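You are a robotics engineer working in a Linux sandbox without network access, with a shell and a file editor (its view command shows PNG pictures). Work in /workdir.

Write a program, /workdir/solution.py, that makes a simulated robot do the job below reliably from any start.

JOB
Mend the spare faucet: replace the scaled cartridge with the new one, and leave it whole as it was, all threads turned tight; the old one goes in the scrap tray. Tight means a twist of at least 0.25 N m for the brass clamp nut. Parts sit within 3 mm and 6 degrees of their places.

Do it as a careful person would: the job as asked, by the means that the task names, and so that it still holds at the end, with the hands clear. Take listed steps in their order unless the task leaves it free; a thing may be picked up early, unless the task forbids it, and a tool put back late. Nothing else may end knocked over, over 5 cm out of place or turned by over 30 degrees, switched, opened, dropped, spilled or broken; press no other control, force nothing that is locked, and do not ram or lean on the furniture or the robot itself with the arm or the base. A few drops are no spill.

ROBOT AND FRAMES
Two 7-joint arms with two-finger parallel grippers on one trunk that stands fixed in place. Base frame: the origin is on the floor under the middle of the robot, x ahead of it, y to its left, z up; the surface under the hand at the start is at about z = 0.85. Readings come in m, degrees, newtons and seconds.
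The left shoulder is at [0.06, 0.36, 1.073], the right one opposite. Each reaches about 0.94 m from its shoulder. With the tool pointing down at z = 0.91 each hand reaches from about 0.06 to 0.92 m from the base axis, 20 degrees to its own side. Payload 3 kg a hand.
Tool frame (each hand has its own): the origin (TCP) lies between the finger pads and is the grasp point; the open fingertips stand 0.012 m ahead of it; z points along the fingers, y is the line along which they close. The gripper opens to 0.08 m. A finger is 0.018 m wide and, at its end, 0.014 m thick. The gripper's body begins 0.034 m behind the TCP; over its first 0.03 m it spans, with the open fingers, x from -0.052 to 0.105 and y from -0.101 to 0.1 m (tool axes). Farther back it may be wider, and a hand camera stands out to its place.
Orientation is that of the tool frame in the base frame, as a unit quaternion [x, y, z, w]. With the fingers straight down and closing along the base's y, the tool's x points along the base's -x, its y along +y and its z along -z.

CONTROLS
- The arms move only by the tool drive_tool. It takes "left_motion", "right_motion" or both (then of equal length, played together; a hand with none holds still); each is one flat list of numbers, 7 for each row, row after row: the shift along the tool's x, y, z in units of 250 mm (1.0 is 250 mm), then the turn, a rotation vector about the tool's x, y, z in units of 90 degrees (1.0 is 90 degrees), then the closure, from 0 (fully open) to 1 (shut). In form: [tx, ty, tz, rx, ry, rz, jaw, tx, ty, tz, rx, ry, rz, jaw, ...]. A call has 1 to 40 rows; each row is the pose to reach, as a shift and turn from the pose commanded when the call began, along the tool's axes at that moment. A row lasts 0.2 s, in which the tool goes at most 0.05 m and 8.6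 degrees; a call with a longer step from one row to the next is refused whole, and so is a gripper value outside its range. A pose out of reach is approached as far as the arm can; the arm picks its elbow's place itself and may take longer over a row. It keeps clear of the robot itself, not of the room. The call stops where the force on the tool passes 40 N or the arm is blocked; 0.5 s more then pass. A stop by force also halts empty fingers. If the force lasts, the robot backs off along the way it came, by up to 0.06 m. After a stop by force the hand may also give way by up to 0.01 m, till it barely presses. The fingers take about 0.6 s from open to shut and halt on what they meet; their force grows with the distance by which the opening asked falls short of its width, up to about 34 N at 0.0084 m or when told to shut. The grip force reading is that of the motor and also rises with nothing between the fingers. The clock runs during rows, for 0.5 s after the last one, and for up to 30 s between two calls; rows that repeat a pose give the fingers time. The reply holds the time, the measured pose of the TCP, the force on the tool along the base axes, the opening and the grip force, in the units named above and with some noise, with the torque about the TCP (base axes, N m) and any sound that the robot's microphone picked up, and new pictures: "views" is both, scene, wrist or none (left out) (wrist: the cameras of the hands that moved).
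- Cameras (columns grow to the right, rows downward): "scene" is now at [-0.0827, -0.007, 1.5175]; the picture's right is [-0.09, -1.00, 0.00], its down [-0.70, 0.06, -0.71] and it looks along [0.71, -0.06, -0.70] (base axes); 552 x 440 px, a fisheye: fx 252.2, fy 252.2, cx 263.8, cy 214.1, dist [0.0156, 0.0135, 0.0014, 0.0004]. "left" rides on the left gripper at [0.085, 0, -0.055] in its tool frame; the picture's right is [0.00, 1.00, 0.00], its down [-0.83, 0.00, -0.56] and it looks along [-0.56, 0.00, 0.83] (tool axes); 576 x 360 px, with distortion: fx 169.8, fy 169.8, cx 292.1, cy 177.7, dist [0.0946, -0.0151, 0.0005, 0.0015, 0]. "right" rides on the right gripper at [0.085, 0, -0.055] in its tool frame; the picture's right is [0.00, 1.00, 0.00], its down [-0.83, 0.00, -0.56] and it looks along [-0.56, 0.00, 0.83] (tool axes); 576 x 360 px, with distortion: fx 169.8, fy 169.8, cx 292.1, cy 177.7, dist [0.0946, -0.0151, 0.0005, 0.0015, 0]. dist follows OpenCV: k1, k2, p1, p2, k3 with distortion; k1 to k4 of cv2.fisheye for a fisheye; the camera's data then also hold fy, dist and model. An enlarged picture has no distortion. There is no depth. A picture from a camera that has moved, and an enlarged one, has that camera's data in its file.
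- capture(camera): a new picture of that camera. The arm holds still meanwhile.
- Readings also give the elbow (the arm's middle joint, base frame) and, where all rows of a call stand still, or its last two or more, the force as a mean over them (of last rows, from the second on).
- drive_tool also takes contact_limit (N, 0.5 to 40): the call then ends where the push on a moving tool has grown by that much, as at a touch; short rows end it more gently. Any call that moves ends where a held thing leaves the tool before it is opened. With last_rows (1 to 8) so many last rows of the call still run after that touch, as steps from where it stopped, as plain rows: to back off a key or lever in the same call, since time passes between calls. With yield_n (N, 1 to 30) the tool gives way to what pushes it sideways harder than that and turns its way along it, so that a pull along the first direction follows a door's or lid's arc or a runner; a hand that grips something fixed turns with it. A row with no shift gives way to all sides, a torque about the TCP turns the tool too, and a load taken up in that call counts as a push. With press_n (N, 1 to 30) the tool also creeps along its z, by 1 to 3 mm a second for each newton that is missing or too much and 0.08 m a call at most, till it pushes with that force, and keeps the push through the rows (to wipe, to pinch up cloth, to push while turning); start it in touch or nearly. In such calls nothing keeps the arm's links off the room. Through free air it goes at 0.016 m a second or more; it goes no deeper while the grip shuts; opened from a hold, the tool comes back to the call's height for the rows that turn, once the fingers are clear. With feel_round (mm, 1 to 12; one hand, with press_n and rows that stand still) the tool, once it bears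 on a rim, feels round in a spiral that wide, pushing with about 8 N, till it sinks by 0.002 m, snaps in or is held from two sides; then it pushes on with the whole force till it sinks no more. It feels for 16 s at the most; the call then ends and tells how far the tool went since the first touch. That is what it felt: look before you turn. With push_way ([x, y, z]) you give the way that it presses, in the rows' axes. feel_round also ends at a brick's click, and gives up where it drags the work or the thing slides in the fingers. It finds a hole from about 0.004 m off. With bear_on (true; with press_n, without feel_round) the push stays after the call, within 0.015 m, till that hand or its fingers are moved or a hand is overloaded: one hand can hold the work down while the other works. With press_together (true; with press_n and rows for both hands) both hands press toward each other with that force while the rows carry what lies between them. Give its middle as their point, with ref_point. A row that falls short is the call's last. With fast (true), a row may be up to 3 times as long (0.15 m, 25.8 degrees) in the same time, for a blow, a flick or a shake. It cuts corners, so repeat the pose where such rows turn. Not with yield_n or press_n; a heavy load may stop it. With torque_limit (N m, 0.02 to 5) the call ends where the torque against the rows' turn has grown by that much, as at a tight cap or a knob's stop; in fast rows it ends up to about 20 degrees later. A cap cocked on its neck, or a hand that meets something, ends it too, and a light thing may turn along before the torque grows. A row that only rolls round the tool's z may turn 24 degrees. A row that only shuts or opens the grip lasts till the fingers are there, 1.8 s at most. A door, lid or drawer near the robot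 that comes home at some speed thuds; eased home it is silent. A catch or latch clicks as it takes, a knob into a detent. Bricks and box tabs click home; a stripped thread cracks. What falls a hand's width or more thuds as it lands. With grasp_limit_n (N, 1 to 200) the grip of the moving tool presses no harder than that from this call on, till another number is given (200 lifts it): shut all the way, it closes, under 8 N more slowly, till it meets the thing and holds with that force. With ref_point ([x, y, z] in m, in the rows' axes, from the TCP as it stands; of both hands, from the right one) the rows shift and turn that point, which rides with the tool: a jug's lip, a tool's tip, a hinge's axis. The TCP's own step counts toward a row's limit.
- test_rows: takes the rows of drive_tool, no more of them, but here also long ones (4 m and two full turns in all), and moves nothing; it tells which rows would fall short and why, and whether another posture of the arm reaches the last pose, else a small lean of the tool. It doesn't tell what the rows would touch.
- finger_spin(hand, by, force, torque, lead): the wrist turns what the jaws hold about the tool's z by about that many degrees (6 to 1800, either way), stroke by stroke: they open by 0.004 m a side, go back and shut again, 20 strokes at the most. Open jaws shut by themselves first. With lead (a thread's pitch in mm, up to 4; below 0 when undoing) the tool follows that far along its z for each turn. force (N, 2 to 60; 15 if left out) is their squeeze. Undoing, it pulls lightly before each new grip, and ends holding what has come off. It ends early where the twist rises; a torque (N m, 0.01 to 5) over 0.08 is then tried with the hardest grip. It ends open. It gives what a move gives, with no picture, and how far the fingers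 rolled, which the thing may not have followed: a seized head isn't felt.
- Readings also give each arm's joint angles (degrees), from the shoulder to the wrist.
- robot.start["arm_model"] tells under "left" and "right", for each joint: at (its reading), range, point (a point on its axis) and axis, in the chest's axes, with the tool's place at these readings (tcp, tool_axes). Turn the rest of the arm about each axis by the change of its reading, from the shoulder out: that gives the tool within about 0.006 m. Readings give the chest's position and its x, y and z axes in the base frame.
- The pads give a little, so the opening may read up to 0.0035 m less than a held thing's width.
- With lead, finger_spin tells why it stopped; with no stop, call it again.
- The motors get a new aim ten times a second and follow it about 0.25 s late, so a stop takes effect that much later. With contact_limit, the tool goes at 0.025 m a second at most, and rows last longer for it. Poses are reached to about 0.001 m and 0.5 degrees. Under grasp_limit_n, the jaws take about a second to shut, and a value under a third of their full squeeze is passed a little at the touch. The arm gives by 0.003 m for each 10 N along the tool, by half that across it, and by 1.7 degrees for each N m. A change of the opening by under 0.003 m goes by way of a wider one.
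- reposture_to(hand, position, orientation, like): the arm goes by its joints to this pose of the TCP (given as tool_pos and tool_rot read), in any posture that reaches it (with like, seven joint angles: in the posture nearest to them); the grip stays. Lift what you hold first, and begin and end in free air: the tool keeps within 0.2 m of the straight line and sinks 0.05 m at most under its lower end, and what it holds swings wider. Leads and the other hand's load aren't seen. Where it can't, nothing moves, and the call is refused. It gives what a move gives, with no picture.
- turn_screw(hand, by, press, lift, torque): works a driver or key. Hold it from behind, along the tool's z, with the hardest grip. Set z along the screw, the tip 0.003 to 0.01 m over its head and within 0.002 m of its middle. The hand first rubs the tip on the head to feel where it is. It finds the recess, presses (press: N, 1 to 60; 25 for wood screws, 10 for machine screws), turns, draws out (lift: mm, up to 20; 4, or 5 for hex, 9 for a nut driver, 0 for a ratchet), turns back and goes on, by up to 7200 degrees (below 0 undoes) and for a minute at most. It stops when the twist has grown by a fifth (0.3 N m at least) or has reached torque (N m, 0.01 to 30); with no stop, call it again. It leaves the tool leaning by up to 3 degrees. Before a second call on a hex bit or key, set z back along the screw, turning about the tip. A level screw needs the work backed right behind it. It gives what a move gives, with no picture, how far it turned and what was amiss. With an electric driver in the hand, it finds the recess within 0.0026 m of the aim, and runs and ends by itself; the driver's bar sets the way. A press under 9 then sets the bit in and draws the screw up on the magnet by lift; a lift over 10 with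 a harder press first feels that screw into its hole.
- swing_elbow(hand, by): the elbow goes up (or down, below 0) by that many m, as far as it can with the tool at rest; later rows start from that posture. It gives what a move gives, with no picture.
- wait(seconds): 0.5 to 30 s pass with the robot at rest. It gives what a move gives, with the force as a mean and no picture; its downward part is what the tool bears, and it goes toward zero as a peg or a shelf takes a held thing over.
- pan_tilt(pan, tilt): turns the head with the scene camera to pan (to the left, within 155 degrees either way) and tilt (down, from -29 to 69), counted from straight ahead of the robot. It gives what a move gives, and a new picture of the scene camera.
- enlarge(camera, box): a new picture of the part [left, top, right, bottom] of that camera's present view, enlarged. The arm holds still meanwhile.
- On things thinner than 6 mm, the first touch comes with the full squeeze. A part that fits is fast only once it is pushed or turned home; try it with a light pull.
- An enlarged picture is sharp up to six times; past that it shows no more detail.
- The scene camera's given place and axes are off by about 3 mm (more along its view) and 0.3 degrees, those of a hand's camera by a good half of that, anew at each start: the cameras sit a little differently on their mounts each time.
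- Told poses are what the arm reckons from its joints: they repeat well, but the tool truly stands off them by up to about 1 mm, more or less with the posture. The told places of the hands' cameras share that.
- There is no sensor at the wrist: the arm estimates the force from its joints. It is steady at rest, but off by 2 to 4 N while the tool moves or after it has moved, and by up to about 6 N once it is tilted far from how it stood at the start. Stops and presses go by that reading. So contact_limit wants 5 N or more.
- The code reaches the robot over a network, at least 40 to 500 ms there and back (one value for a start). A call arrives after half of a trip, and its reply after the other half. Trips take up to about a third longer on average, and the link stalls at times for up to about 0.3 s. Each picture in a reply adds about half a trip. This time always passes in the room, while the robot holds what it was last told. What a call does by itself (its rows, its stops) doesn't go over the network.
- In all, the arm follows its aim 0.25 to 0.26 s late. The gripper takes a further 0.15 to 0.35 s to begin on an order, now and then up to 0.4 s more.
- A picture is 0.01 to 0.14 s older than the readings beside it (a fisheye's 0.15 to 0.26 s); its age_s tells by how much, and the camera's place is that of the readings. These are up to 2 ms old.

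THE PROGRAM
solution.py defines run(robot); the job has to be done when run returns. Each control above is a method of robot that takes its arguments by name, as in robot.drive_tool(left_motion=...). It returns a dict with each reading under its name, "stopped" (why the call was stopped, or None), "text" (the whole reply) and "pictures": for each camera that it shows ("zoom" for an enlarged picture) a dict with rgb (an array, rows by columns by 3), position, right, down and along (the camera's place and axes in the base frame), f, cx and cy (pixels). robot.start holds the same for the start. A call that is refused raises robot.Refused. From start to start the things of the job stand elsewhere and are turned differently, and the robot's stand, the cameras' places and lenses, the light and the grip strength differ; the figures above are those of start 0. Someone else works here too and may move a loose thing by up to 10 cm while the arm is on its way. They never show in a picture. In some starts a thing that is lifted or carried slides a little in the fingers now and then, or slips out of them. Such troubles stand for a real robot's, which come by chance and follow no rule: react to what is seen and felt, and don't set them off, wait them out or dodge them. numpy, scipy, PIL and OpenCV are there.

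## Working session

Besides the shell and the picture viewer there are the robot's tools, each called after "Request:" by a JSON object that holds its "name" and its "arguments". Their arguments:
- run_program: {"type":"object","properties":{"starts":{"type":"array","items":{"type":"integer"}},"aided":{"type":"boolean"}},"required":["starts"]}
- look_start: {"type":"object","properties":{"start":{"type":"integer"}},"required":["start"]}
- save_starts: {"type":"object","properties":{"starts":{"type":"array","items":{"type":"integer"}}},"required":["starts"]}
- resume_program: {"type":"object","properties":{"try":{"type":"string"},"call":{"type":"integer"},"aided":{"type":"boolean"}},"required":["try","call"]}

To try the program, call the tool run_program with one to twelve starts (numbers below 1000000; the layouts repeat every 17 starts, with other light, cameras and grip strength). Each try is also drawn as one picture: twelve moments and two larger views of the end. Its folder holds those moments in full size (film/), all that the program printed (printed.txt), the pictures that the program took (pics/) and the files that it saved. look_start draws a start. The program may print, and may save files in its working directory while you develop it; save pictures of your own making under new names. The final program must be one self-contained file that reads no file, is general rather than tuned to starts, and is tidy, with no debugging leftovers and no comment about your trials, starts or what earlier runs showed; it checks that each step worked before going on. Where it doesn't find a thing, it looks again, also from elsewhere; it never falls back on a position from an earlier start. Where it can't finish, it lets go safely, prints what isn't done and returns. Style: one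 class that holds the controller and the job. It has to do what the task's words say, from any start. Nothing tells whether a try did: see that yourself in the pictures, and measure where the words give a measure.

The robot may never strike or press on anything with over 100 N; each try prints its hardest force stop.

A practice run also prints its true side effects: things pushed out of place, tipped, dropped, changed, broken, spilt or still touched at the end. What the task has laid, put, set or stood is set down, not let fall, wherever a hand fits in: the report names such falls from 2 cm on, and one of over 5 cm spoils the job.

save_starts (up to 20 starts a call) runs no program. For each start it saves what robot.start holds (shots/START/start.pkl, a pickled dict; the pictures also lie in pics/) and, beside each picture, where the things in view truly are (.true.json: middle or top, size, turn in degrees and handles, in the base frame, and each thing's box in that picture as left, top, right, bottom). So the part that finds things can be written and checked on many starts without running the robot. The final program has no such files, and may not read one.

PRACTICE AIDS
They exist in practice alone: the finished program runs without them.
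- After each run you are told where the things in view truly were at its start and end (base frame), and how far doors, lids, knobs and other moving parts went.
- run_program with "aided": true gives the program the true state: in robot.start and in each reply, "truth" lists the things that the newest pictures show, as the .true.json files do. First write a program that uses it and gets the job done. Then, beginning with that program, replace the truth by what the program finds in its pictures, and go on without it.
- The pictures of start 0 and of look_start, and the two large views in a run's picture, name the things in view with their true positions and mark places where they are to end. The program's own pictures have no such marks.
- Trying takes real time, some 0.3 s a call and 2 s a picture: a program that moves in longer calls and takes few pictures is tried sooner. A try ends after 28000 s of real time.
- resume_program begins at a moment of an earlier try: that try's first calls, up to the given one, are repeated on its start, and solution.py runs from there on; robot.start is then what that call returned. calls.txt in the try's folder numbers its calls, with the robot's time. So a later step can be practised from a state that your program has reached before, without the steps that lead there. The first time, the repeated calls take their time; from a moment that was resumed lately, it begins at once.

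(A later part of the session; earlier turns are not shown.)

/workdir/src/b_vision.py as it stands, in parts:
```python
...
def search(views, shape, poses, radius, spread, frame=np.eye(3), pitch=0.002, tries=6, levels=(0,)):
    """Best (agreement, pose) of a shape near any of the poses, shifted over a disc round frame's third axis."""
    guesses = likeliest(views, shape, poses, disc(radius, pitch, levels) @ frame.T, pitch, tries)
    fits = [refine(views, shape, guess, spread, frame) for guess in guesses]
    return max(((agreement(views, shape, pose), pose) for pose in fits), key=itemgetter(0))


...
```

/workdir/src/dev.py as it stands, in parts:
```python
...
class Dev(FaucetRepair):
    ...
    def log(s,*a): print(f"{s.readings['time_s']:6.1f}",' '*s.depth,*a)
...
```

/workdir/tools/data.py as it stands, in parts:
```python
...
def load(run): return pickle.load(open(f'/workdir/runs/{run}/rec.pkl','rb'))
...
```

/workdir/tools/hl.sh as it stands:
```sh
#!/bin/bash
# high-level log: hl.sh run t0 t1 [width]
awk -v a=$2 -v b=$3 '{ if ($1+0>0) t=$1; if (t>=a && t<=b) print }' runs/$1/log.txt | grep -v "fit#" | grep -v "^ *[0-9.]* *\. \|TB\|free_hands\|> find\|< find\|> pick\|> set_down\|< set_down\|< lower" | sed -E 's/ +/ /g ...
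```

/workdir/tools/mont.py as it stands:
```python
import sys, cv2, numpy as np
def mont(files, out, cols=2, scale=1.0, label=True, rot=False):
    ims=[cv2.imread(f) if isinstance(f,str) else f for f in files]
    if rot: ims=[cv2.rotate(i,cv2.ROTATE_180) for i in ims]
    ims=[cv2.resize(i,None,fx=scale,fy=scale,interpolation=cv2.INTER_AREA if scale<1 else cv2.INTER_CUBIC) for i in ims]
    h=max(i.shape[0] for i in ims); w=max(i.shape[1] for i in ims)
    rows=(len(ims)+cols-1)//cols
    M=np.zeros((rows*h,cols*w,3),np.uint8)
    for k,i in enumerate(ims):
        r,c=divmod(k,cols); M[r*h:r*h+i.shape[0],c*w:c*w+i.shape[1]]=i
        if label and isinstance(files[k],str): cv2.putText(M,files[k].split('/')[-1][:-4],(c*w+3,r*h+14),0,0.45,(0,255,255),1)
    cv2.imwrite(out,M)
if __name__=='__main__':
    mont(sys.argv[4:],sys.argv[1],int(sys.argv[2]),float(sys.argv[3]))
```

```bash
cd /workdir; python3 - <<'E'
import pickle,numpy as np
s=pickle.load(open('shots/0/start.pkl','rb'))
for h in ('left','right'):
    m=s['arm_model'][h]
    print(h,m)
E
grep -n "force o" runs/019_start8/log.txt | head -3 | cut -c1-330; tools/hl.sh 019_start8 768 978 | tail -24
```

```text
left {'at': [2.62, -4.79, -1.59, 101.53, -0.14, 83.27, 1.07], 'range': [[-164.0, 164.0], [-99.0, 99.0], [-164.0, 164.0], [6.0, 174.0], [-164.0, 164.0], [-33.0, 179.0], [-209.0, 119.0]], 'point': [[0.06, 0.36, 0.0], [0.06, 0.36, 0.0], [0.0337, 0.3612, 0.3149], [0.1159, 0.3597, 0.3218], [0.5068, 0.3527, 0.3586], [0.5068, 0.3527, 0.3586], [0.5948, 0.3511, 0.2516]], 'axis': [[0.0, 0.0, -1.0], [0.0457, 0.999, 0.0], [0.0834, -0.0038, -0.9965], [0.0182, 0.9998, -0.0023], [-0.9929, 0.0183, 0.1174], [0.0184, 0.9998, 0.0002], [0.0002, -0.0002, 1.0]], 'slides': [False, False, False, False, False, False, False], 'tcp':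 [0.5948, 0.3511, 0.1516], 'tool_axes': [[-1.0, -0.0003, 0.0002], [-0.0003, 1.0, 0.0002], [-0.0002, 0.0002, -1.0]]}
right {'at': [18.55, -16.11, 9.17, 108.36, 2.53, 87.58, 27.26], 'range': [[-164.0, 164.0], [-99.0, 99.0], [-164.0, 164.0], [6.0, 174.0], [-164.0, 164.0], [-33.0, 179.0], [-209.0, 119.0]], 'point': [[0.06, -0.36, 0.0], [0.06, -0.36, 0.0], [-0.0231, -0.3879, 0.3036], [0.0469, -0.3505, 0.3262], [0.3894, -0.1699, 0.3921], [0.3894, -0.1699, 0.3921], [0.4675, -0.1297, 0.2851]], 'axis': [[0.0, 0.0, 1.0], [-0.3182, 0.948, 0.0], [-0.263, -0.0883, 0.9607], [-0.4593, 0.8872, -0.0442], [0.8881, 0.4577, -0.0427], [-0.4581, 0.8889, -0.0001], [-0.0003, -0.0002, -1.0]], 'slides': [False, False, False, False, False, False, False], 'tcp': [0.4675, -0.1297, 0.1851], 'tool_axes': [[-1.0, -0.0001, 0.0003], [-0.0001, 1.0, -0.0002], [-0.0003, -0.0002, -1.0]]}
356: 186.7     . 80 drive l 16 {'contact_limit': 5} [437.5 -83.9 870.6] y-120.1 t48.6 F [-2.0, 1.1, 2.1] Tz 0.05 w 0.0356 34.9 j [43, 39, 23, 99, -53, 85, -31] stopped in row 9 (left hand): the force on the tool changed by as much as was asked; the commanded pose now li
444: 254.7     . 106 drive l 38 {'contact_limit': 5} [441.4 -72.2 930.4] y-100.2 t43.0 F [0.2, 0.5, 2.1] Tz 0.01 w 0.0356 35.3 j [49, 12, -6, 130, 77, 36, -121] stopped in row 8 (left hand): the force on the tool changed by as much as was asked; the commanded pose now li
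660: 374.9     . 147 drive l 17 {'contact_limit': 5} [453.2 -18.8 868.7] y-120.0 t0.5 F [-0.5, 0.4, 0.3] Tz 0.0 w 0.0354 35.1 j [58, 18, -14, 128, 7, 35, -81] stopped in row 10 (left hand): the force on the tool changed by as much as was asked; the commanded pose now l
 861.3 < examine new (0.5383, [427.2 44.1 864.6] lean 98.1@-2 x@177.9) TRUE [456. 43. 862.] tilt 90 yaw 87.0
 861.3 > examine new [332. 396. 850.]
 875.9 < examine new (0, [334.9 428.7 853.5] lean 52.0@-180 x@-0.0) TRUE [456. 43. 862.] tilt 90 yaw 87.0
 875.9 > examine new [336. -28. 850.]
 886.3 < examine new (0, [285.8 10.9 872.7] lean 75.2@-81 x@4.6) TRUE [456. 43. 862.] tilt 90 yaw 87.0
 886.3 > examine new [776. 560. 850.]
 898.9 < examine new (0, [783.1 555.9 899.1] lean 117.2@-90 x@-0.1) TRUE [456. 43. 862.] tilt 90 yaw 87.0
 898.9 > examine new [ 425.7 -1.7 1024.4]
 911.0 < examine new (0.3634, [463.4 42.5 857. ] lean 81.8@177 x@-2.2) TRUE [456. 43. 862.] tilt 90 yaw 87.0
 911.0 < plan_grasp new cost=131.8 hand=left tool=[459.4 42.9 862.5] lean 180.0@-92 x@177.8 opening=0.0368 width=0.0248 TRUE [456. 43. 862.] tilt 90 yaw 87.0
 916.0 < confirm new True TRUE [456. 43. 862.] tilt 90 yaw 87.0
 927.2 < in_hand True [32.3 0.5 -1. ] lean 94.9@-0 x@176.0 
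 927.2 < pick new left TRUE [442. 43. 886.] tilt 90 yaw 87.0
 927.2 < plan_set_down ([392. 16. 850.], 0, 100) 
 927.2 > lower left [392. 16. 850.] 0 100
 930.0 < in_hand True [32.5 0.5 -1.2] lean 94.8@-1 x@176.0 
 939.8 < confirm new True TRUE [390. 16. 862.] tilt 90 yaw 89.0
 947.4 < plan_grasp new cost=58.61 hand=left tool=[393.7 15.9 865.9] lean 165.0@179 x@-1.2 opening=0.0448 width=0.0248 TRUE [390. 16. 862.] tilt 90 yaw 89.0
 952.7 < confirm new True TRUE [390. 16. 862.] tilt 90 yaw 89.0
 961.7 < in_hand True [-30.2 0.3 12.8] lean 75.3@-179 x@-179.3 
 961.7 < pick new left TRUE [389. 17. 892.] tilt 90 yaw 89.0
 961.7 < plan_set_down ([ 368. -116. 850.], -120, 16) 
 961.7 > lower left [ 368. -116. 850.] -120 16
 967.8 < in_hand True [-31.5 0.2 14. ] lean 75.3@-179 x@-179.2 
```

```bash
cd /workdir; awk '$1+0>960 && $1+0<979' runs/019_start8/log.txt | grep " j \[" | cut -c1-420 | sed 's/  */ /g'; grep " drive r" runs/019_start8/log.txt | tail -1 | cut -c1-200;  tools/hl.sh 019_start8 768 862 | tail -14
```

```text
 961.7 . 413 drive l 7 {'contact_limit': 12} [391.1 16.4 896.6] y178.0 t15.1 F [-0.1, 0.2, -1.2] Tz -0.04 w 0.0235 34.9 j [104, 20, -61, 132, 33, 56, -162] 
 967.8 . 415 drive l 18 [ 365.4 -119.5 951.3] y-120.0 t59.1 F [-1.8, 1.3, -0.1] Tz 0.06 w 0.0235 35.5 j [124, 68, -72, 94, 9, 87, -72] 
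 971.3 . 417 drive l 10 {'contact_limit': 10} [ 365.1 -120.6 901.5] y-120.0 t58.9 F [-1.6, -0.1, 1.6] Tz 0.06 w 0.0235 35.4 j [122, 71, -69, 93, 12, 85, -69] 
 974.4 . 418 drive l 21 {'contact_limit': 5} [ 365. -120.6 884.4] y-120.0 t58.9 F [-0.9, 1.4, 2.5] Tz 0.04 w 0.0235 35.4 j [121, 72, -67, 93, 12, 84, -68] stopped in row 11 (left hand): the force on the tool changed by as much as was asked; the commanded pose now l
 975.9 . 419 drive l 1 [ 365. -120.5 884.4] y-120.0 t58.9 F [-1.1, 1.2, 2.1] Tz 0.04 w 0.0416 0.1 j [121, 72, -67, 93, 12, 84, -68] 
 978.1 . 420 drive l 4 [ 335.8 -172.7 920.4] y-120.0 t59.0 F [-0.2, 0.8, 0.8] Tz 0.0 w 0.0416 0.0 j [121, 81, -77, 79, 21, 97, -73] 
 749.8    . 325 drive r 11  [ 470.  -430.9 1220.5] y44.8 t0.4 F [0.5, 2.9, 1.0] Tz 0.09 w 0.0799 0.1 j [0, -26, -8, 123, -3, 83, -52] 
 796.4 < examine new (0.5605, [429.2 44.2 862. ] lean 96.8@-2 x@178.1) TRUE [456. 43. 862.] tilt 90 yaw 87.0
 796.4 > examine new [332. 400. 850.]
 811.3 < examine new (0, [296.7 396.3 872.6] lean 88.8@89 x@-0.8) TRUE [456. 43. 862.] tilt 90 yaw 87.0
 811.3 > examine new [336. -28. 850.]
 821.9 < examine new (0, [336. -35.2 864.9] lean 62.1@176 x@4.6) TRUE [456. 43. 862.] tilt 90 yaw 87.0
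 821.9 > examine new [776. 576. 850.]
stopped in row 27 (left hand): the force on the tool passed its limit at 40 N (the readings are from after the stop); the commanded pose is now the measured one; taking t
 836.4 > put_on new cartridge
 836.4 > inspect new cartridge
 846.0 < inspect new TRUE [456. 43. 862.] tilt 90 yaw 87.0
 853.1 < suspects new ([448. 48. 850.], [332. 396. 850.], [336. -28. 850.], [776. 560. 850.]) TRUE [456. 43. 862.] tilt 90 yaw 87.0
 853.1 > examine new [448. 48. 850.]
 861.3 < examine new (0.5383, [427.2 44.1 864.6] lean 98.1@-2 x@177.9) TRUE [456. 43. 862.] tilt 90 yaw 87.0
 861.3 > examine new [332. 396. 850.]
```

```bash
cd /workdir; awk '$1+0>821 && $1+0<837' runs/019_start8/log.txt | grep " j \[" | cut -c1-160 | sed 's/  */ /g'; ls runs/019_start8 | head; python3 tools/mont.py v/a.png 2 1.3 shots/8/pics/000_scene.png shots/1/pics/000_scene.png shots/11/pics/000_scene.png shots/16/pics/000_scene.png
```

```text
 821.9 . 356 drive l 10 [343.1 -17.3 964. ] y-120.0 t0.1 F [1.3, 1.1, 0.7] Tz -0.11 w 0.0797 0.0 j [138, -36, -83, 138, -44, 56, -35] 
 830.9 . 358 drive l 27 [777.1 581. 964.4] y-119.9 t0.3 F [-2.1, -1.1, 0.6] Tz 0.16 w 0.0797 0.1 j [126, -65, -111, 66, -58, 82, -115] stopped in row 27 
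 835.2 . 359 drive l 17 [ 449.1 452.3 1219.7] y-45.0 t0.3 F [0.1, 1.6, -1.2] Tz -0.06 w 0.0797 0.1 j [52, -46, -44, 123, -30, 93, -29] 
 836.4 . 360 repos l 0 {'hand': 'left', 'position': [0.4491, 0.4523, 1.2197], 'orientation': [0.383, 0.924, -0.003, 0.0], 'like': [10.6, -18.5, 9.1, 113.0, 2.
calls.txt
film
film.png
log.txt
pics
printed.txt
rec.pkl
solution.py
```

View /workdir/v/a.png

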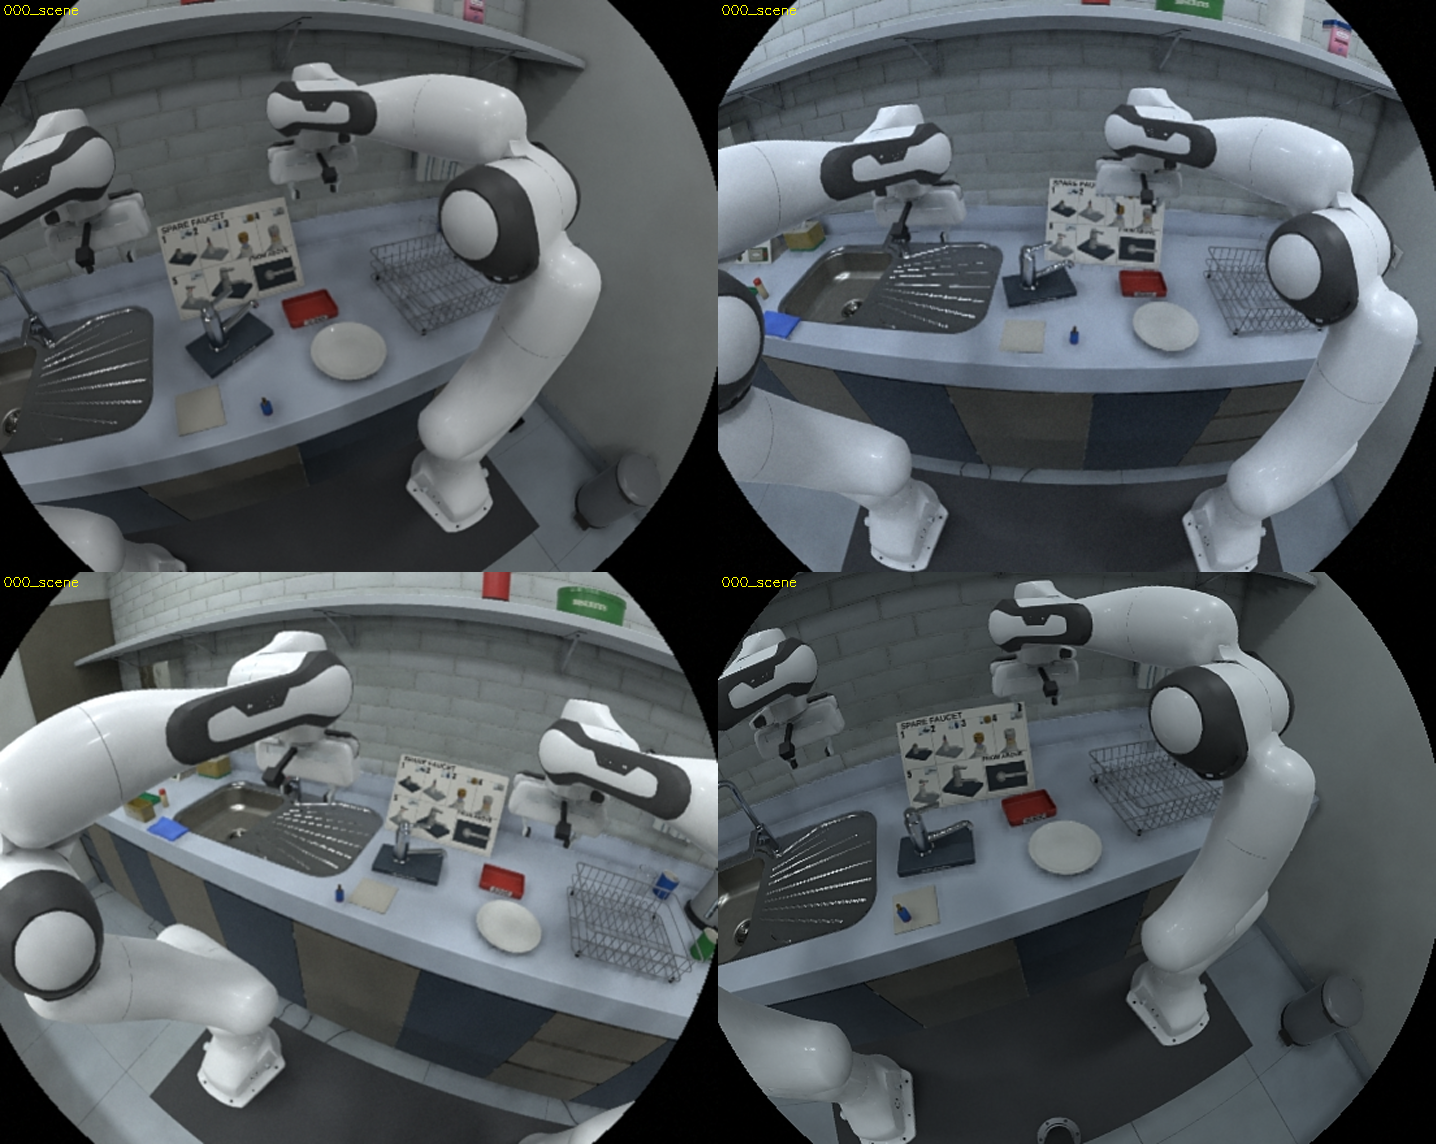

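```bash
cd /workdir; python3 - <<'E'
import json,glob,numpy as np
for s in range(17):
    T={}
    for f in glob.glob(f'shots/{s}/pics/*.true.json'):
        d=json.load(open(f))
        for t in (d if isinstance(d,list) else d.get('things',d)): T[t['name']]=t
    if s==0: print(list(T))
    g=lambda n:(np.array(T[n].get('centre',T[n].get('top')))[:2]*1e3).round().astype(int).tolist() if n in T else None
    print(s,{n[:10]:g(n) for n in T if any(k in n for k in ('body','rack','tap','sink','tray','plate'))})
E
```

```text
['faucet body', 'cartridge', 'chrome cover', 'faucet lever', 'spare scrap', 'spares pad', 'side plate']
0 {'faucet bod': [704, 53], 'side plate': [575, -280]}
1 {'faucet bod': [749, 98], 'side plate': [575, -280], 'scrap tray': [770, -240]}
2 {'faucet bod': [616, 58], 'scrap tray': [670, -240], 'side plate': [475, -280]}
3 {'faucet bod': [654, 175], 'side plate': [475, -180], 'scrap tray': [670, -140]}
4 {'faucet bod': [667, 113], 'side plate': [525, -180], 'scrap tray': [720, -140]}
5 {'faucet bod': [734, 68], 'side plate': [575, -280], 'scrap tray': [770, -240]}
6 {'faucet bod': [691, 143], 'scrap tray': [720, -190], 'side plate': [525, -230]}
7 {'faucet bod': [623, 135], 'scrap tray': [670, -140], 'side plate': [475, -180]}
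8 {'faucet bod': [582, 9], 'scrap tray': [620, -240], 'side plate': [425, -280]}
9 {'faucet bod': [594, 49], 'scrap tray': [620, -190], 'side plate': [425, -230]}
10 {'faucet bod': [738, -5], 'side plate': [575, -280]}
11 {'faucet bod': [771, 221], 'side plate': [625, -130], 'scrap tray': [820, -90]}
12 {'faucet bod': [567, 167], 'scrap tray': [620, -90], 'side plate': [425, -130]}
13 {'faucet bod': [672, 83], 'scrap tray': [670, -240], 'side plate': [475, -280]}
14 {'faucet bod': [638, 103], 'scrap tray': [670, -190], 'side plate': [475, -230]}
15 {'faucet bod': [628, 126], 'side plate': [475, -230], 'scrap tray': [670, -190]}
16 {'faucet bod': [600, 55], 'scrap tray': [670, -240], 'side plate': [475, -280]}
```

```bash
cd /workdir
tools/hl.sh 019_start11 250 300 | head -12; echo; tools/hl.sh 019_start16 1160 1500 150 | grep -v "> exam\|> put\|> insp\|< insp" | head -40
```

```text
 254.0 < in_hand True [-0.5 -0.2 20.8] lean 0.5@-53 x@0.0 
 254.0 < pull_off cover TRUE [ 767. 258. 1050.] tilt 0 yaw -84.0
 254.0 < plan_set_down ([656. 88. 850.], -100, 0) 
 254.0 > lower left [656. 88. 850.] -100 0
 257.2 INJECT cover
the cover slipped out of the fingers; taking the step up again
 262.3 > take_off cover
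 262.3 > inspect cover
 270.7 < inspect cover TRUE [286. -70. 25.] tilt 90 yaw -97.0 z [-0.003, 0.053]
 279.1 < suspects cover ([916. 272. 850.], [828. 204. 850.], [876. -88. 850.], [860. 520. 850.]) TRUE [286. -70. 25.] tilt 90 yaw -97.0 z [-0.003, 0.053]
 279.1 > examine cover [916. 272. 850.]
 279.1 < examine cover (0, None) TRUE [286. -70. 25.] tilt 90 yaw -97.0 z [-0.003, 0.053]

1161.9 < in_hand True [ 0.1 -0.2 20.5] lean 0.0@-41 x@-34.4 
1161.9 < pick cover left TRUE [462. -65. 898.] tilt 0 yaw -124.0
1161.9 > insert cover
1164.3 INJECT cover
1165.9 MOVED faucet lever [0.428, 0.008, 0.866] 0 -> [0.419, 0.011, 0.861] 21
the cover slipped out of the fingers; taking the step up again
1184.6 < suspects cover ([404. 172. 850.], [660. -4. 850.], [792. 36. 850.], [656. 48. 850.]) TRUE [265. 45. 24.] tilt 90 yaw 169.0 z [-0.006, 0.054]
1192.1 < examine cover (0.2985, [393.8 166. 860.7] lean 53.2@88 x@-1.4) TRUE [265. 45. 24.] tilt 90 yaw 169.0 z [-0.006, 0.054]
1211.9 < examine cover (0.3189, [708. 3. 861.4] lean 61.9@172 x@0.7) TRUE [265. 45. 24.] tilt 90 yaw 169.0 z [-0.006, 0.054]
1220.6 < examine cover (0.5206, [792. 87.8 872.1] lean 56.5@-31 x@12.1) TRUE [265. 45. 24.] tilt 90 yaw 169.0 z [-0.006, 0.054]
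1235.2 < examine cover (0.2479, [660.6 49.9 903.1] lean 108.7@172 x@160.4) TRUE [265. 45. 24.] tilt 90 yaw 169.0 z [-0.006, 0.054]
1247.8 < examine cover (0.3086, [456.4 -6. 888.4] lean 56.0@-8 x@0.4) TRUE [265. 45. 24.] tilt 90 yaw 169.0 z [-0.006, 0.054]
1259.0 < suspects cover ([404. 168. 850.], [200. 472. 850.], [508. 356. 850.], [788. 32. 850.]) TRUE [265. 45. 24.] tilt 90 yaw 169.0 z [-0.006, 0.054
1268.2 < examine cover (0.342, [211.1 453.8 889.9] lean 90.0@11 x@-79.3) TRUE [265. 45. 24.] tilt 90 yaw 169.0 z [-0.006, 0.054]
1277.3 < examine cover (0.4573, [506. 321.3 849.8] lean 45.1@-119 x@-9.2) TRUE [265. 45. 24.] tilt 90 yaw 169.0 z [-0.006, 0.054]
1286.7 < suspects cover ([400. 168. 850.], [ 440. -164. 850.], [356. 236. 850.], [644. 444. 850.]) TRUE [265. 45. 24.] tilt 90 yaw 169.0 z [-0.006, 0.
1294.1 < examine cover (0.3861, [ 396.6 -177.1 854.7] lean 52.6@-55 x@8.8) TRUE [265. 45. 24.] tilt 90 yaw 169.0 z [-0.006, 0.054]
1304.5 < examine cover (0.3845, [324.1 189.6 914.9] lean 112.0@-0 x@-164.2) TRUE [265. 45. 24.] tilt 90 yaw 169.0 z [-0.006, 0.054]
1314.2 < examine cover (0.4303, [589.3 415.6 862.9] lean 109.0@-7 x@-162.8) TRUE [265. 45. 24.] tilt 90 yaw 169.0 z [-0.006, 0.054]
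1314.2 < plan_grasp cover TRUE [265. 45. 24.] tilt 90 yaw 169.0 z [-0.006, 0.054]
no hand can get at the cover; taking the step up again
1342.7 < suspects cover ([404. 172. 850.], [412. 68. 850.], [916. 596. 850.], [784. 552. 850.]) TRUE [265. 45. 24.] tilt 90 yaw 169.0 z [-0.006, 0.054
1350.1 < examine cover (0.3053, [395.4 195. 873.2] lean 126.7@-92 x@-1.3) TRUE [265. 45. 24.] tilt 90 yaw 169.0 z [-0.006, 0.054]
1358.7 < examine cover (0.2903, [393.2 118.4 865.4] lean 97.5@-92 x@-1.7) TRUE [265. 45. 24.] tilt 90 yaw 169.0 z [-0.006, 0.054]
1371.0 < examine cover (0.551, [909.5 581.2 868.5] lean 127.8@-156 x@-123.1) TRUE [265. 45. 24.] tilt 90 yaw 169.0 z [-0.006, 0.054]
1379.1 < examine cover (0.5342, [813.5 561.9 865.3] lean 43.2@24 x@-7.0) TRUE [265. 45. 24.] tilt 90 yaw 169.0 z [-0.006, 0.054]
1390.8 < examine cover (0.4272, [532.5 -3.9 904.1] lean 90.9@-98 x@-8.6) TRUE [265. 45. 24.] tilt 90 yaw 169.0 z [-0.006, 0.054]
1390.8 < plan_grasp cover cost=105.1 hand=left tool=[894.4 574.4 855.7] lean 155.0@24 x@24.3 opening=0.0688 width=0.0488 TRUE [265. 45. 24.] tilt 90 y
1400.6 < confirm cover False TRUE [265. 45. 24.] tilt 90 yaw 169.0 z [-0.006, 0.054]
the cover is no longer where it was; taking the step up again
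1418.4 < suspects cover ([404. 172. 850.], [776. 596. 850.], [604. 596. 850.], [656. 576. 850.]) TRUE [265. 45. 24.] tilt 90 yaw 169.0 z [-0.006, 0.05
1426.0 < examine cover (0.3336, [389.9 173.1 870.2] lean 77.4@88 x@-1.5) TRUE [265. 45. 24.] tilt 90 yaw 169.0 z [-0.006, 0.054]
1437.1 < examine cover (0.4534, [821.4 583. 886.2] lean 119.1@-164 x@-137.5) TRUE [265. 45. 24.] tilt 90 yaw 169.0 z [-0.006, 0.054]
1445.5 < examine cover (0.4185, [553.3 578.4 866.4] lean 82.2@-13 x@49.2) TRUE [265. 45. 24.] tilt 90 yaw 169.0 z [-0.006, 0.054]
1453.0 < examine cover (0.4181, [613.2 554.1 876.5] lean 112.3@-7 x@134.5) TRUE [265. 45. 24.] tilt 90 yaw 169.0 z [-0.006, 0.054]
1462.8 < examine cover (0.5214, [894. 596.2 873.6] lean 134.2@-153 x@-126.2) TRUE [265. 45. 24.] tilt 90 yaw 169.0 z [-0.006, 0.054]
1470.4 < suspects cover ([404. 168. 850.], [200. 456. 850.], [788. 32. 850.], [512. 364. 850.]) TRUE [265. 45. 24.] tilt 90 yaw 169.0 z [-0.006, 0.054
1479.8 < examine cover (0.3175, [218.5 433.2 897.1] lean 82.5@180 x@-2.1) TRUE [265. 45. 24.] tilt 90 yaw 169.0 z [-0.006, 0.054]
1491.4 < examine cover (0.489, [829.3 35.6 882.6] lean 122.5@172 x@124.1) TRUE [265. 45. 24.] tilt 90 yaw 169.0 z [-0.006, 0.054]
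```

```bash
cd /workdir; cat > tools/slips.py <<'E'
import sys,glob,re
for pat in sys.argv[1:]:
  for f in sorted(glob.glob(f'runs/{pat}_*/log.txt')):
    L=open(f).read().split('\n')
    for i,l in enumerate(L):
        if 'slipped out' in l and not l[:6].strip().replace('.','').isdigit() and not any('INJECT' in x for x in L[max(0,i-8):i]):
            name=l.split(' slipped')[0][4:]
            calls=[x for x in L[:i] if ' j [' in x]
            step=[x for x in L[:i] if re.search(r'> (pull_off|lower|insert|pick|screw_down|unscrew)',x)][-1]
            after=next((x for x in L[i:] if 'TRUE' in x and name in x),'')
            pos=lambda x:re.search(r'(\[[^\]]*\]) y',x).group(1)
            print(f.split('/')[1],calls[-1].split()[0],name,step.split()[2],pos(calls[-2]),'->',pos(calls[-1]),'|',after.split('TRUE')[-1].split(' z ')[0])
E
python3 tools/slips.py 015 016 017 018 019 | sed 's/  */ /g'; tools/hl.sh 019_start3 1155 1225 150 | grep -v "> exam\|> put\|> insp\|< insp" | head; grep "fit#" runs/019_start3/log.txt | awk '$1>1183 && $1<1200' | tail -1
```

```text
015_start1 807.6 lever lower [493.4 -71.1 929.8] -> [ 587. -9.1 1011. ] | [627. -26. 864.] tilt 90 yaw 139.0
016_start15 62.0 lever lower [ 616.1 161. 1047.3] -> [ 589.5 129.6 1070. ] | [561. 110. 878.] tilt 20 yaw 53.0
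016_start2 420.9 lever insert [463.7 16.6 894.7] -> [ 559.6 64.3 1022. ] | [491. -14. 863.] tilt 176 yaw -73.0
016_start5 208.9 scaled cartridge pick [500.1 244.6 911.4] -> [ 567.9 120.9 1021.2] | [504. 288. 863.] tilt 90 yaw -3.0
016_start8 118.6 lever pull_off [ 566.6 42.2 1019. ] -> [ 565.9 42.3 1047.1] | 
017_start1 119.9 chrome cover lower [ 737.6 131.6 1053.3] -> [524.6 244.3 937.7] | [576. 220. 867.] tilt 0 yaw -94.0
017_start15 111.4 chrome cover lower [ 615.3 159.8 1053.4] -> [561.7 -27.8 939.8] | [ 593. -105. 874.] tilt 90 yaw -79.0
017_start5 403.8 chrome cover insert [523.2 16.5 902.1] -> [613.8 57.6 974.4] | [616. 61. 871.] tilt 171 yaw -50.0
018_start10 824.5 new cartridge lower [676.7 371.6 881.3] -> [601.9 161.4 946.7] | [604. 342. 849.] tilt 90 yaw -138.0
018_start13 554.7 clamp nut pick [527.3 -78. 867.9] -> [527.2 -77.7 897.6] | [528. -79. 864.] tilt 0 yaw 160.0
018_start14 538.4 clamp nut unscrew [632.9 139.3 979.9] -> [631.6 138.8 981.1] | [662. 142. 977.] tilt 0 yaw -18.0
018_start4 204.3 lever lower [472.9 15.4 895.6] -> [511.7 111.7 931.5] | [469. 106. 861.] tilt 21 yaw 159.0
018_start4 781.2 clamp nut insert [543.4 -22.4 898.7] -> [553.1 -9.2 937.1] | [579. -18. 864.] tilt 0 yaw -42.0
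018_start4 829.2 clamp nut insert [578.6 -18.9 897.6] -> [ 649.2 114.2 1032.8] | [515. 57. 864.] tilt 180 yaw -140.0
018_start4 1235.0 lever insert [512.6 113.7 895.7] -> [ 563.5 124.8 1008.2] | [305. -47. 13.] tilt 176 yaw -68.0
019_start14 1215.6 lever insert [542.2 49.2 895.7] -> [ 588.6 94.8 1006. ] | [507. 0. 864.] tilt 90 yaw -84.0
019_start16 172.0 lever lower [452.8 27.7 931.9] -> [452.9 27.7 931.8] | [386. 55. 866.] tilt 152 yaw -141.0
019_start8 652.8 scaled cartridge lower [556.9 -69.4 907.3] -> [506.7 -83.8 939. ] | [524. -94. 863.] tilt 90 yaw -14.0
1155.3 INJECT new cartridge
the new slipped out of the fingers; taking the step up again
1174.3 < suspects new ([640. -48. 850.], [756. 144. 850.], [524. 140. 850.], [592. -64. 850.]) TRUE [648. -49. 862.] tilt 90 yaw 99.0
1182.2 < examine new (0.6618, [619.1 -53.3 863.1] lean 92.2@10 x@-170.7) TRUE [648. -49. 862.] tilt 90 yaw 99.0
1182.2 < plan_grasp new cost=93.8 hand=left tool=[651.1 -47.5 866.3] lean 165.0@-170 x@10.2 opening=0.0448 width=0.0248 TRUE [648. -49. 862.] tilt 90 
1192.6 < confirm new False TRUE [648. -49. 862.] tilt 90 yaw 99.0
the new is no longer where it was; taking the step up again
1209.7 < suspects new ([640. -48. 850.], [756. 144. 850.], [524. 140. 850.], [592. -64. 850.]) TRUE [648. -49. 862.] tilt 90 yaw 99.0
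1217.5 < examine new (0.6354, [618.9 -53.8 863.7] lean 92.6@11 x@-87.2) TRUE [648. -49. 862.] tilt 90 yaw 99.0
1217.5 < plan_grasp new cost=93.42 hand=left tool=[650.8 -47.8 866.7] lean 165.0@-169 x@10.7 opening=0.0448 width=0.0248 TRUE [648. -49. 862.] tilt 90
1192.6     fit#2795 v[187] 0.49 [618.  -52.7 863.1] lean 92.2@9 x@-171.6
```

```bash
cd /workdir; cat > tools/marks.py <<'E'
import sys,glob,re,numpy as np
for pat in sys.argv[1:]:
  for f in sorted(glob.glob(f'runs/{pat}_*/log.txt')):
    L=open(f).read().split('\n'); fits=[]; R={k:[] for k in ('faucet','cal','confirm','in_hand','inspect','body')}
    for l in L:
        m=re.search(r'(fit|hunt)#\d+ v\[[^\]]*\] ([\d.]+)',l)
        if m: fits.append(float(m.group(2))); continue
        if ' . ' in l or 'MOVED' in l: 
            continue
        if '< find_faucet' in l and fits: R['faucet'].append(fits[-1])
        if '< calibrate' in l: R['cal']+=fits[-4:]
        if '< confirm' in l and fits: R['confirm'].append(fits[-1])
        if '< in_hand' in l and fits:
            if len(fits)==2 and 'hunt' not in L[L.index(l)-1]: R['body'].append(fits[0]); R['in_hand'].append(fits[1])
            else: R['in_hand'].append(max(fits))
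        if '< inspect' in l and 'lean' in l: R['inspect'].append(fits[2])
        fits=[]
    print(f.split('/')[1].replace('start','s').ljust(9),' '.join(f"{k} {min(v):.2f}/{np.median(v):.2f}" for k,v in R.items() if v))
E
python3 tools/marks.py 019
```

```text
019_s1    faucet 0.77/0.77 cal 0.74/0.79 confirm 0.02/0.73 in_hand 0.49/0.76 inspect 0.67/0.84 body 0.76/0.80
019_s10   faucet 0.79/0.79 cal 0.78/0.81 confirm 0.00/0.78 in_hand 0.52/0.76 inspect 0.74/0.83
019_s11   faucet 0.76/0.76 cal 0.77/0.78 confirm 0.10/0.68 in_hand 0.41/0.76 inspect 0.73/0.81 body 0.73/0.85
019_s14   faucet 0.78/0.78 cal 0.78/0.81 confirm 0.05/0.81 in_hand 0.55/0.80 inspect 0.72/0.83 body 0.66/0.80
019_s16   faucet 0.74/0.74 cal 0.78/0.81 confirm 0.11/0.78 in_hand 0.54/0.80 inspect 0.75/0.80 body 0.81/0.83
019_s3    faucet 0.64/0.64 cal 0.63/0.71 confirm 0.08/0.53 in_hand 0.44/0.62 inspect 0.64/0.74 body 0.76/0.78
019_s8    faucet 0.69/0.69 cal 0.71/0.73 confirm 0.06/0.67 in_hand 0.53/0.75 inspect 0.67/0.76
019_s9    faucet 0.69/0.69 cal 0.77/0.80 confirm 0.18/0.78 in_hand 0.53/0.70 inspect 0.69/0.78 body 0.66/0.75
```

```bash
cd /workdir; grep -H MOVED runs/01[5-9]_*/log.txt | python3 -c "
import sys,re,numpy as np
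for l in sys.stdin:
    a,b=[np.array(eval(x)) for x in re.findall(r'\[[^\]]*\]',l)[:2]]
    if np.linalg.norm(a-b)>.025 and abs(a[2]-b[2])<.002: print(re.sub(r' +',' ',l.replace('runs/','').replace('/log.txt',''))[:120],end='')
" | head -30; python3 - <<'E'
import glob,re,numpy as np,json
for f in sorted(glob.glob('runs/017_*/log.txt')):
    J={'l':[],'r':[]}
    for l in open(f):
        m=re.search(r' (?:drive|repos) ([lr]) .* j (\[[^\]]*\])',l)
        if m: J[m.group(1)].append(eval(m.group(2)))
    print(f[5:17],[ (np.abs(J[h]).max(0)[[0,2,4]].tolist()) for h in 'lr'],end='; ')
D=[]
for s in range(17):
    T={}
    for f in glob.glob(f'shots/{s}/pics/*.true.json'):
        d=json.load(open(f))
        for t in (d if isinstance(d,list) else d.get('things',d)): T[t['name']]=t
    D.append(np.subtract(T['cartridge']['centre'],T['chrome cover']['centre'])[:2])
print((np.array(D)*1e3).round().astype(int).tolist())
E
```

```text
017_start5: 285.8 MOVED brass clamp nut [0.668, 0.219, 0.864] 0 -> [0.638, 0.213, 0.864] 0
018_start14: 538.4 MOVED faucet body [0.638, 0.103, 0.907] 0 -> [0.683, 0.112, 0.907] 0
018_start14: 538.4 MOVED faucet lever [0.594, 0.056, 0.887] 21 -> [0.658, 0.047, 0.887] 22
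018_start14: 538.4 MOVED scaled cartridge [0.633, 0.14, 0.977] 0 -> [0.663, 0.142, 0.977] 0
018_start14: 538.4 MOVED faucet leaflet [0.854, -0.083, 0.983] 0 -> [0.886, -0.086, 0.983] 0
018_start14: 977.5 MOVED scaled cartridge [0.565, 0.093, 0.863] 90 -> [0.579, 0.117, 0.862] 90
018_start14:1467.9 MOVED brass clamp nut [0.554, -0.036, 0.871] 90 -> [0.518, -0.041, 0.871] 90
018_start16: 734.9 MOVED brass clamp nut [0.525, 0.22, 0.864] 0 -> [0.554, 0.21, 0.864] 0
017_start0/l [[61, 36, 56], [31, 24, 11]]; 017_start1/l [[30, 42, 30], [21, 18, 8]]; 017_start10/ [[34, 44, 33], [24, 20, 9]]; 017_start11/ [[27, 40, 28], [34, 18, 8]]; 017_start12/ [[39, 19, 8], [14, 18, 8]]; 017_start15/ [[93, 82, 83], [26, 19, 9]]; 017_start2/l [[35, 41, 47], [21, 15, 6]]; 017_start5/l [[45, 46, 39], [24, 19, 9]]; 017_start6/l [[38, 37, 19], [26, 17, 7]]; 017_start7/l [[40, 29, 13], [11, 16, 7]]; 017_start8/l [[35, 55, 28], [13, 12, 5]]; 017_start9/l [[46, 30, 17], [5, 12, 5]]; [[-246, -30], [-213, -146], [-154, -159], [-134, -71], [-108, -92], [-139, -187], [-132, -134], [-249, -22], [-234, -74], [-292, 107], [-98, 193], [-239, 104], [-142, -6], [-255, -109], [-168, -73], [-184, -127], [-199, 78]]
```

```bash
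cd /workdir; grep -n "CONVINCING\|NEAR\|straighten" src/*.py | cut -c1-170; cat tools/ed.py; grep -c _hunt src/dev.py
```

```text
src/a_head.py:76:NEAR = (GRID[..., 0] < 0.92) & (GRID[..., 1] < 0.6)
src/a_head.py:78:CONVINCING = 0.5
src/b_vision.py:75:def sample(image, pixels, mode=cv2.INTER_LINEAR):
src/b_vision.py:146:    right = sample(view.colours, project(view, spots[None]), cv2.INTER_NEAREST)[0] == shape.colours
src/c_class.py:142:    def straighten(self, hand):
src/c_class.py:370:                if mark > CONVINCING - 0.1:
src/c_class.py:425:        if min(mark for mark, _ in fits) < CONVINCING or abs(rows @ change - gaps).max() > 0.001:
src/c_class.py:452:            if whole > CONVINCING:
src/c_class.py:460:            if mark < CONVINCING + 0.1:
src/c_class.py:464:            if max(whole, mark) > CONVINCING:
src/c_class.py:465:                straight = mark > CONVINCING and lean(pose[0][:, 2]) < 8 and length((pose[1] - home[1])[:2]) < 0.004
src/c_class.py:468:                if mark > CONVINCING and not straight:
src/c_class.py:481:        if mark < CONVINCING + 0.1:
src/c_class.py:483:            mark, pose = slid if slid[0] > max(mark, CONVINCING) + 0.08 else (mark, pose)
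src/c_class.py:484:        if mark > CONVINCING:
src/c_class.py:486:        return mark > CONVINCING
src/c_class.py:497:        if mark > CONVINCING:
src/c_class.py:499:        return mark > CONVINCING
src/c_class.py:532:        return peaks(evidence * (self.leaflet_gap > -0.02) * NEAR, 0.15, 0.05, 4)
src/c_class.py:539:                if all(length((spot - other)[:2]) > 0.03 for other in tried) and sightings[-1][0] < CONVINCING + 0.08:
src/c_class.py:543:            if mark > CONVINCING + (0.03 if lookout != LOOKOUTS[-1] else -0.08):
src/c_class.py:614:        self.straighten(hand)
src/c_class.py:688:            if mark < CONVINCING:
src/c_class.py:763:            self.straighten(hand)
src/v0.py:16:    return cv2.remap(img,u[...,0],u[...,1],cv2.INTER_LINEAR)
import re
class F:
    def __init__(f,p): f.p=p; f.s=open(p).read()
    def swap(f,old,new,count=1):
        assert f.s.count(old)==count, (f.s.count(old),old)
        f.s=f.s.replace(old,new); return f
    def method(f,name,new):
        a=f.s.index(f'    def {name}(')
        m=re.search(r'\n\n    (def |# |@)|\n\n\ndef ',f.s[a:])
        f.s=f.s[:a]+new.strip('\n')+f.s[a+m.start():] if new else f.s[:a]+f.s[a+m.start()+2:]
        return f
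    def func(f,name,new):
        a=f.s.index(f'\ndef {name}(')+1
        m=re.search(r'\n\n\n|\n\Z',f.s[a:])
        f.s=f.s[:a]+new.strip('\n')+f.s[a+m.start():] if new else f.s[:a]+f.s[a+m.end():]
        return f
    def save(f): open(f.p,'w').write(f.s)
A,B,C,D=(F('/workdir/src/'+n) for n in('a_head.py','b_vision.py','c_class.py','dev.py'))
def save():
    for f in (A,B,C,D): f.save()
2
```

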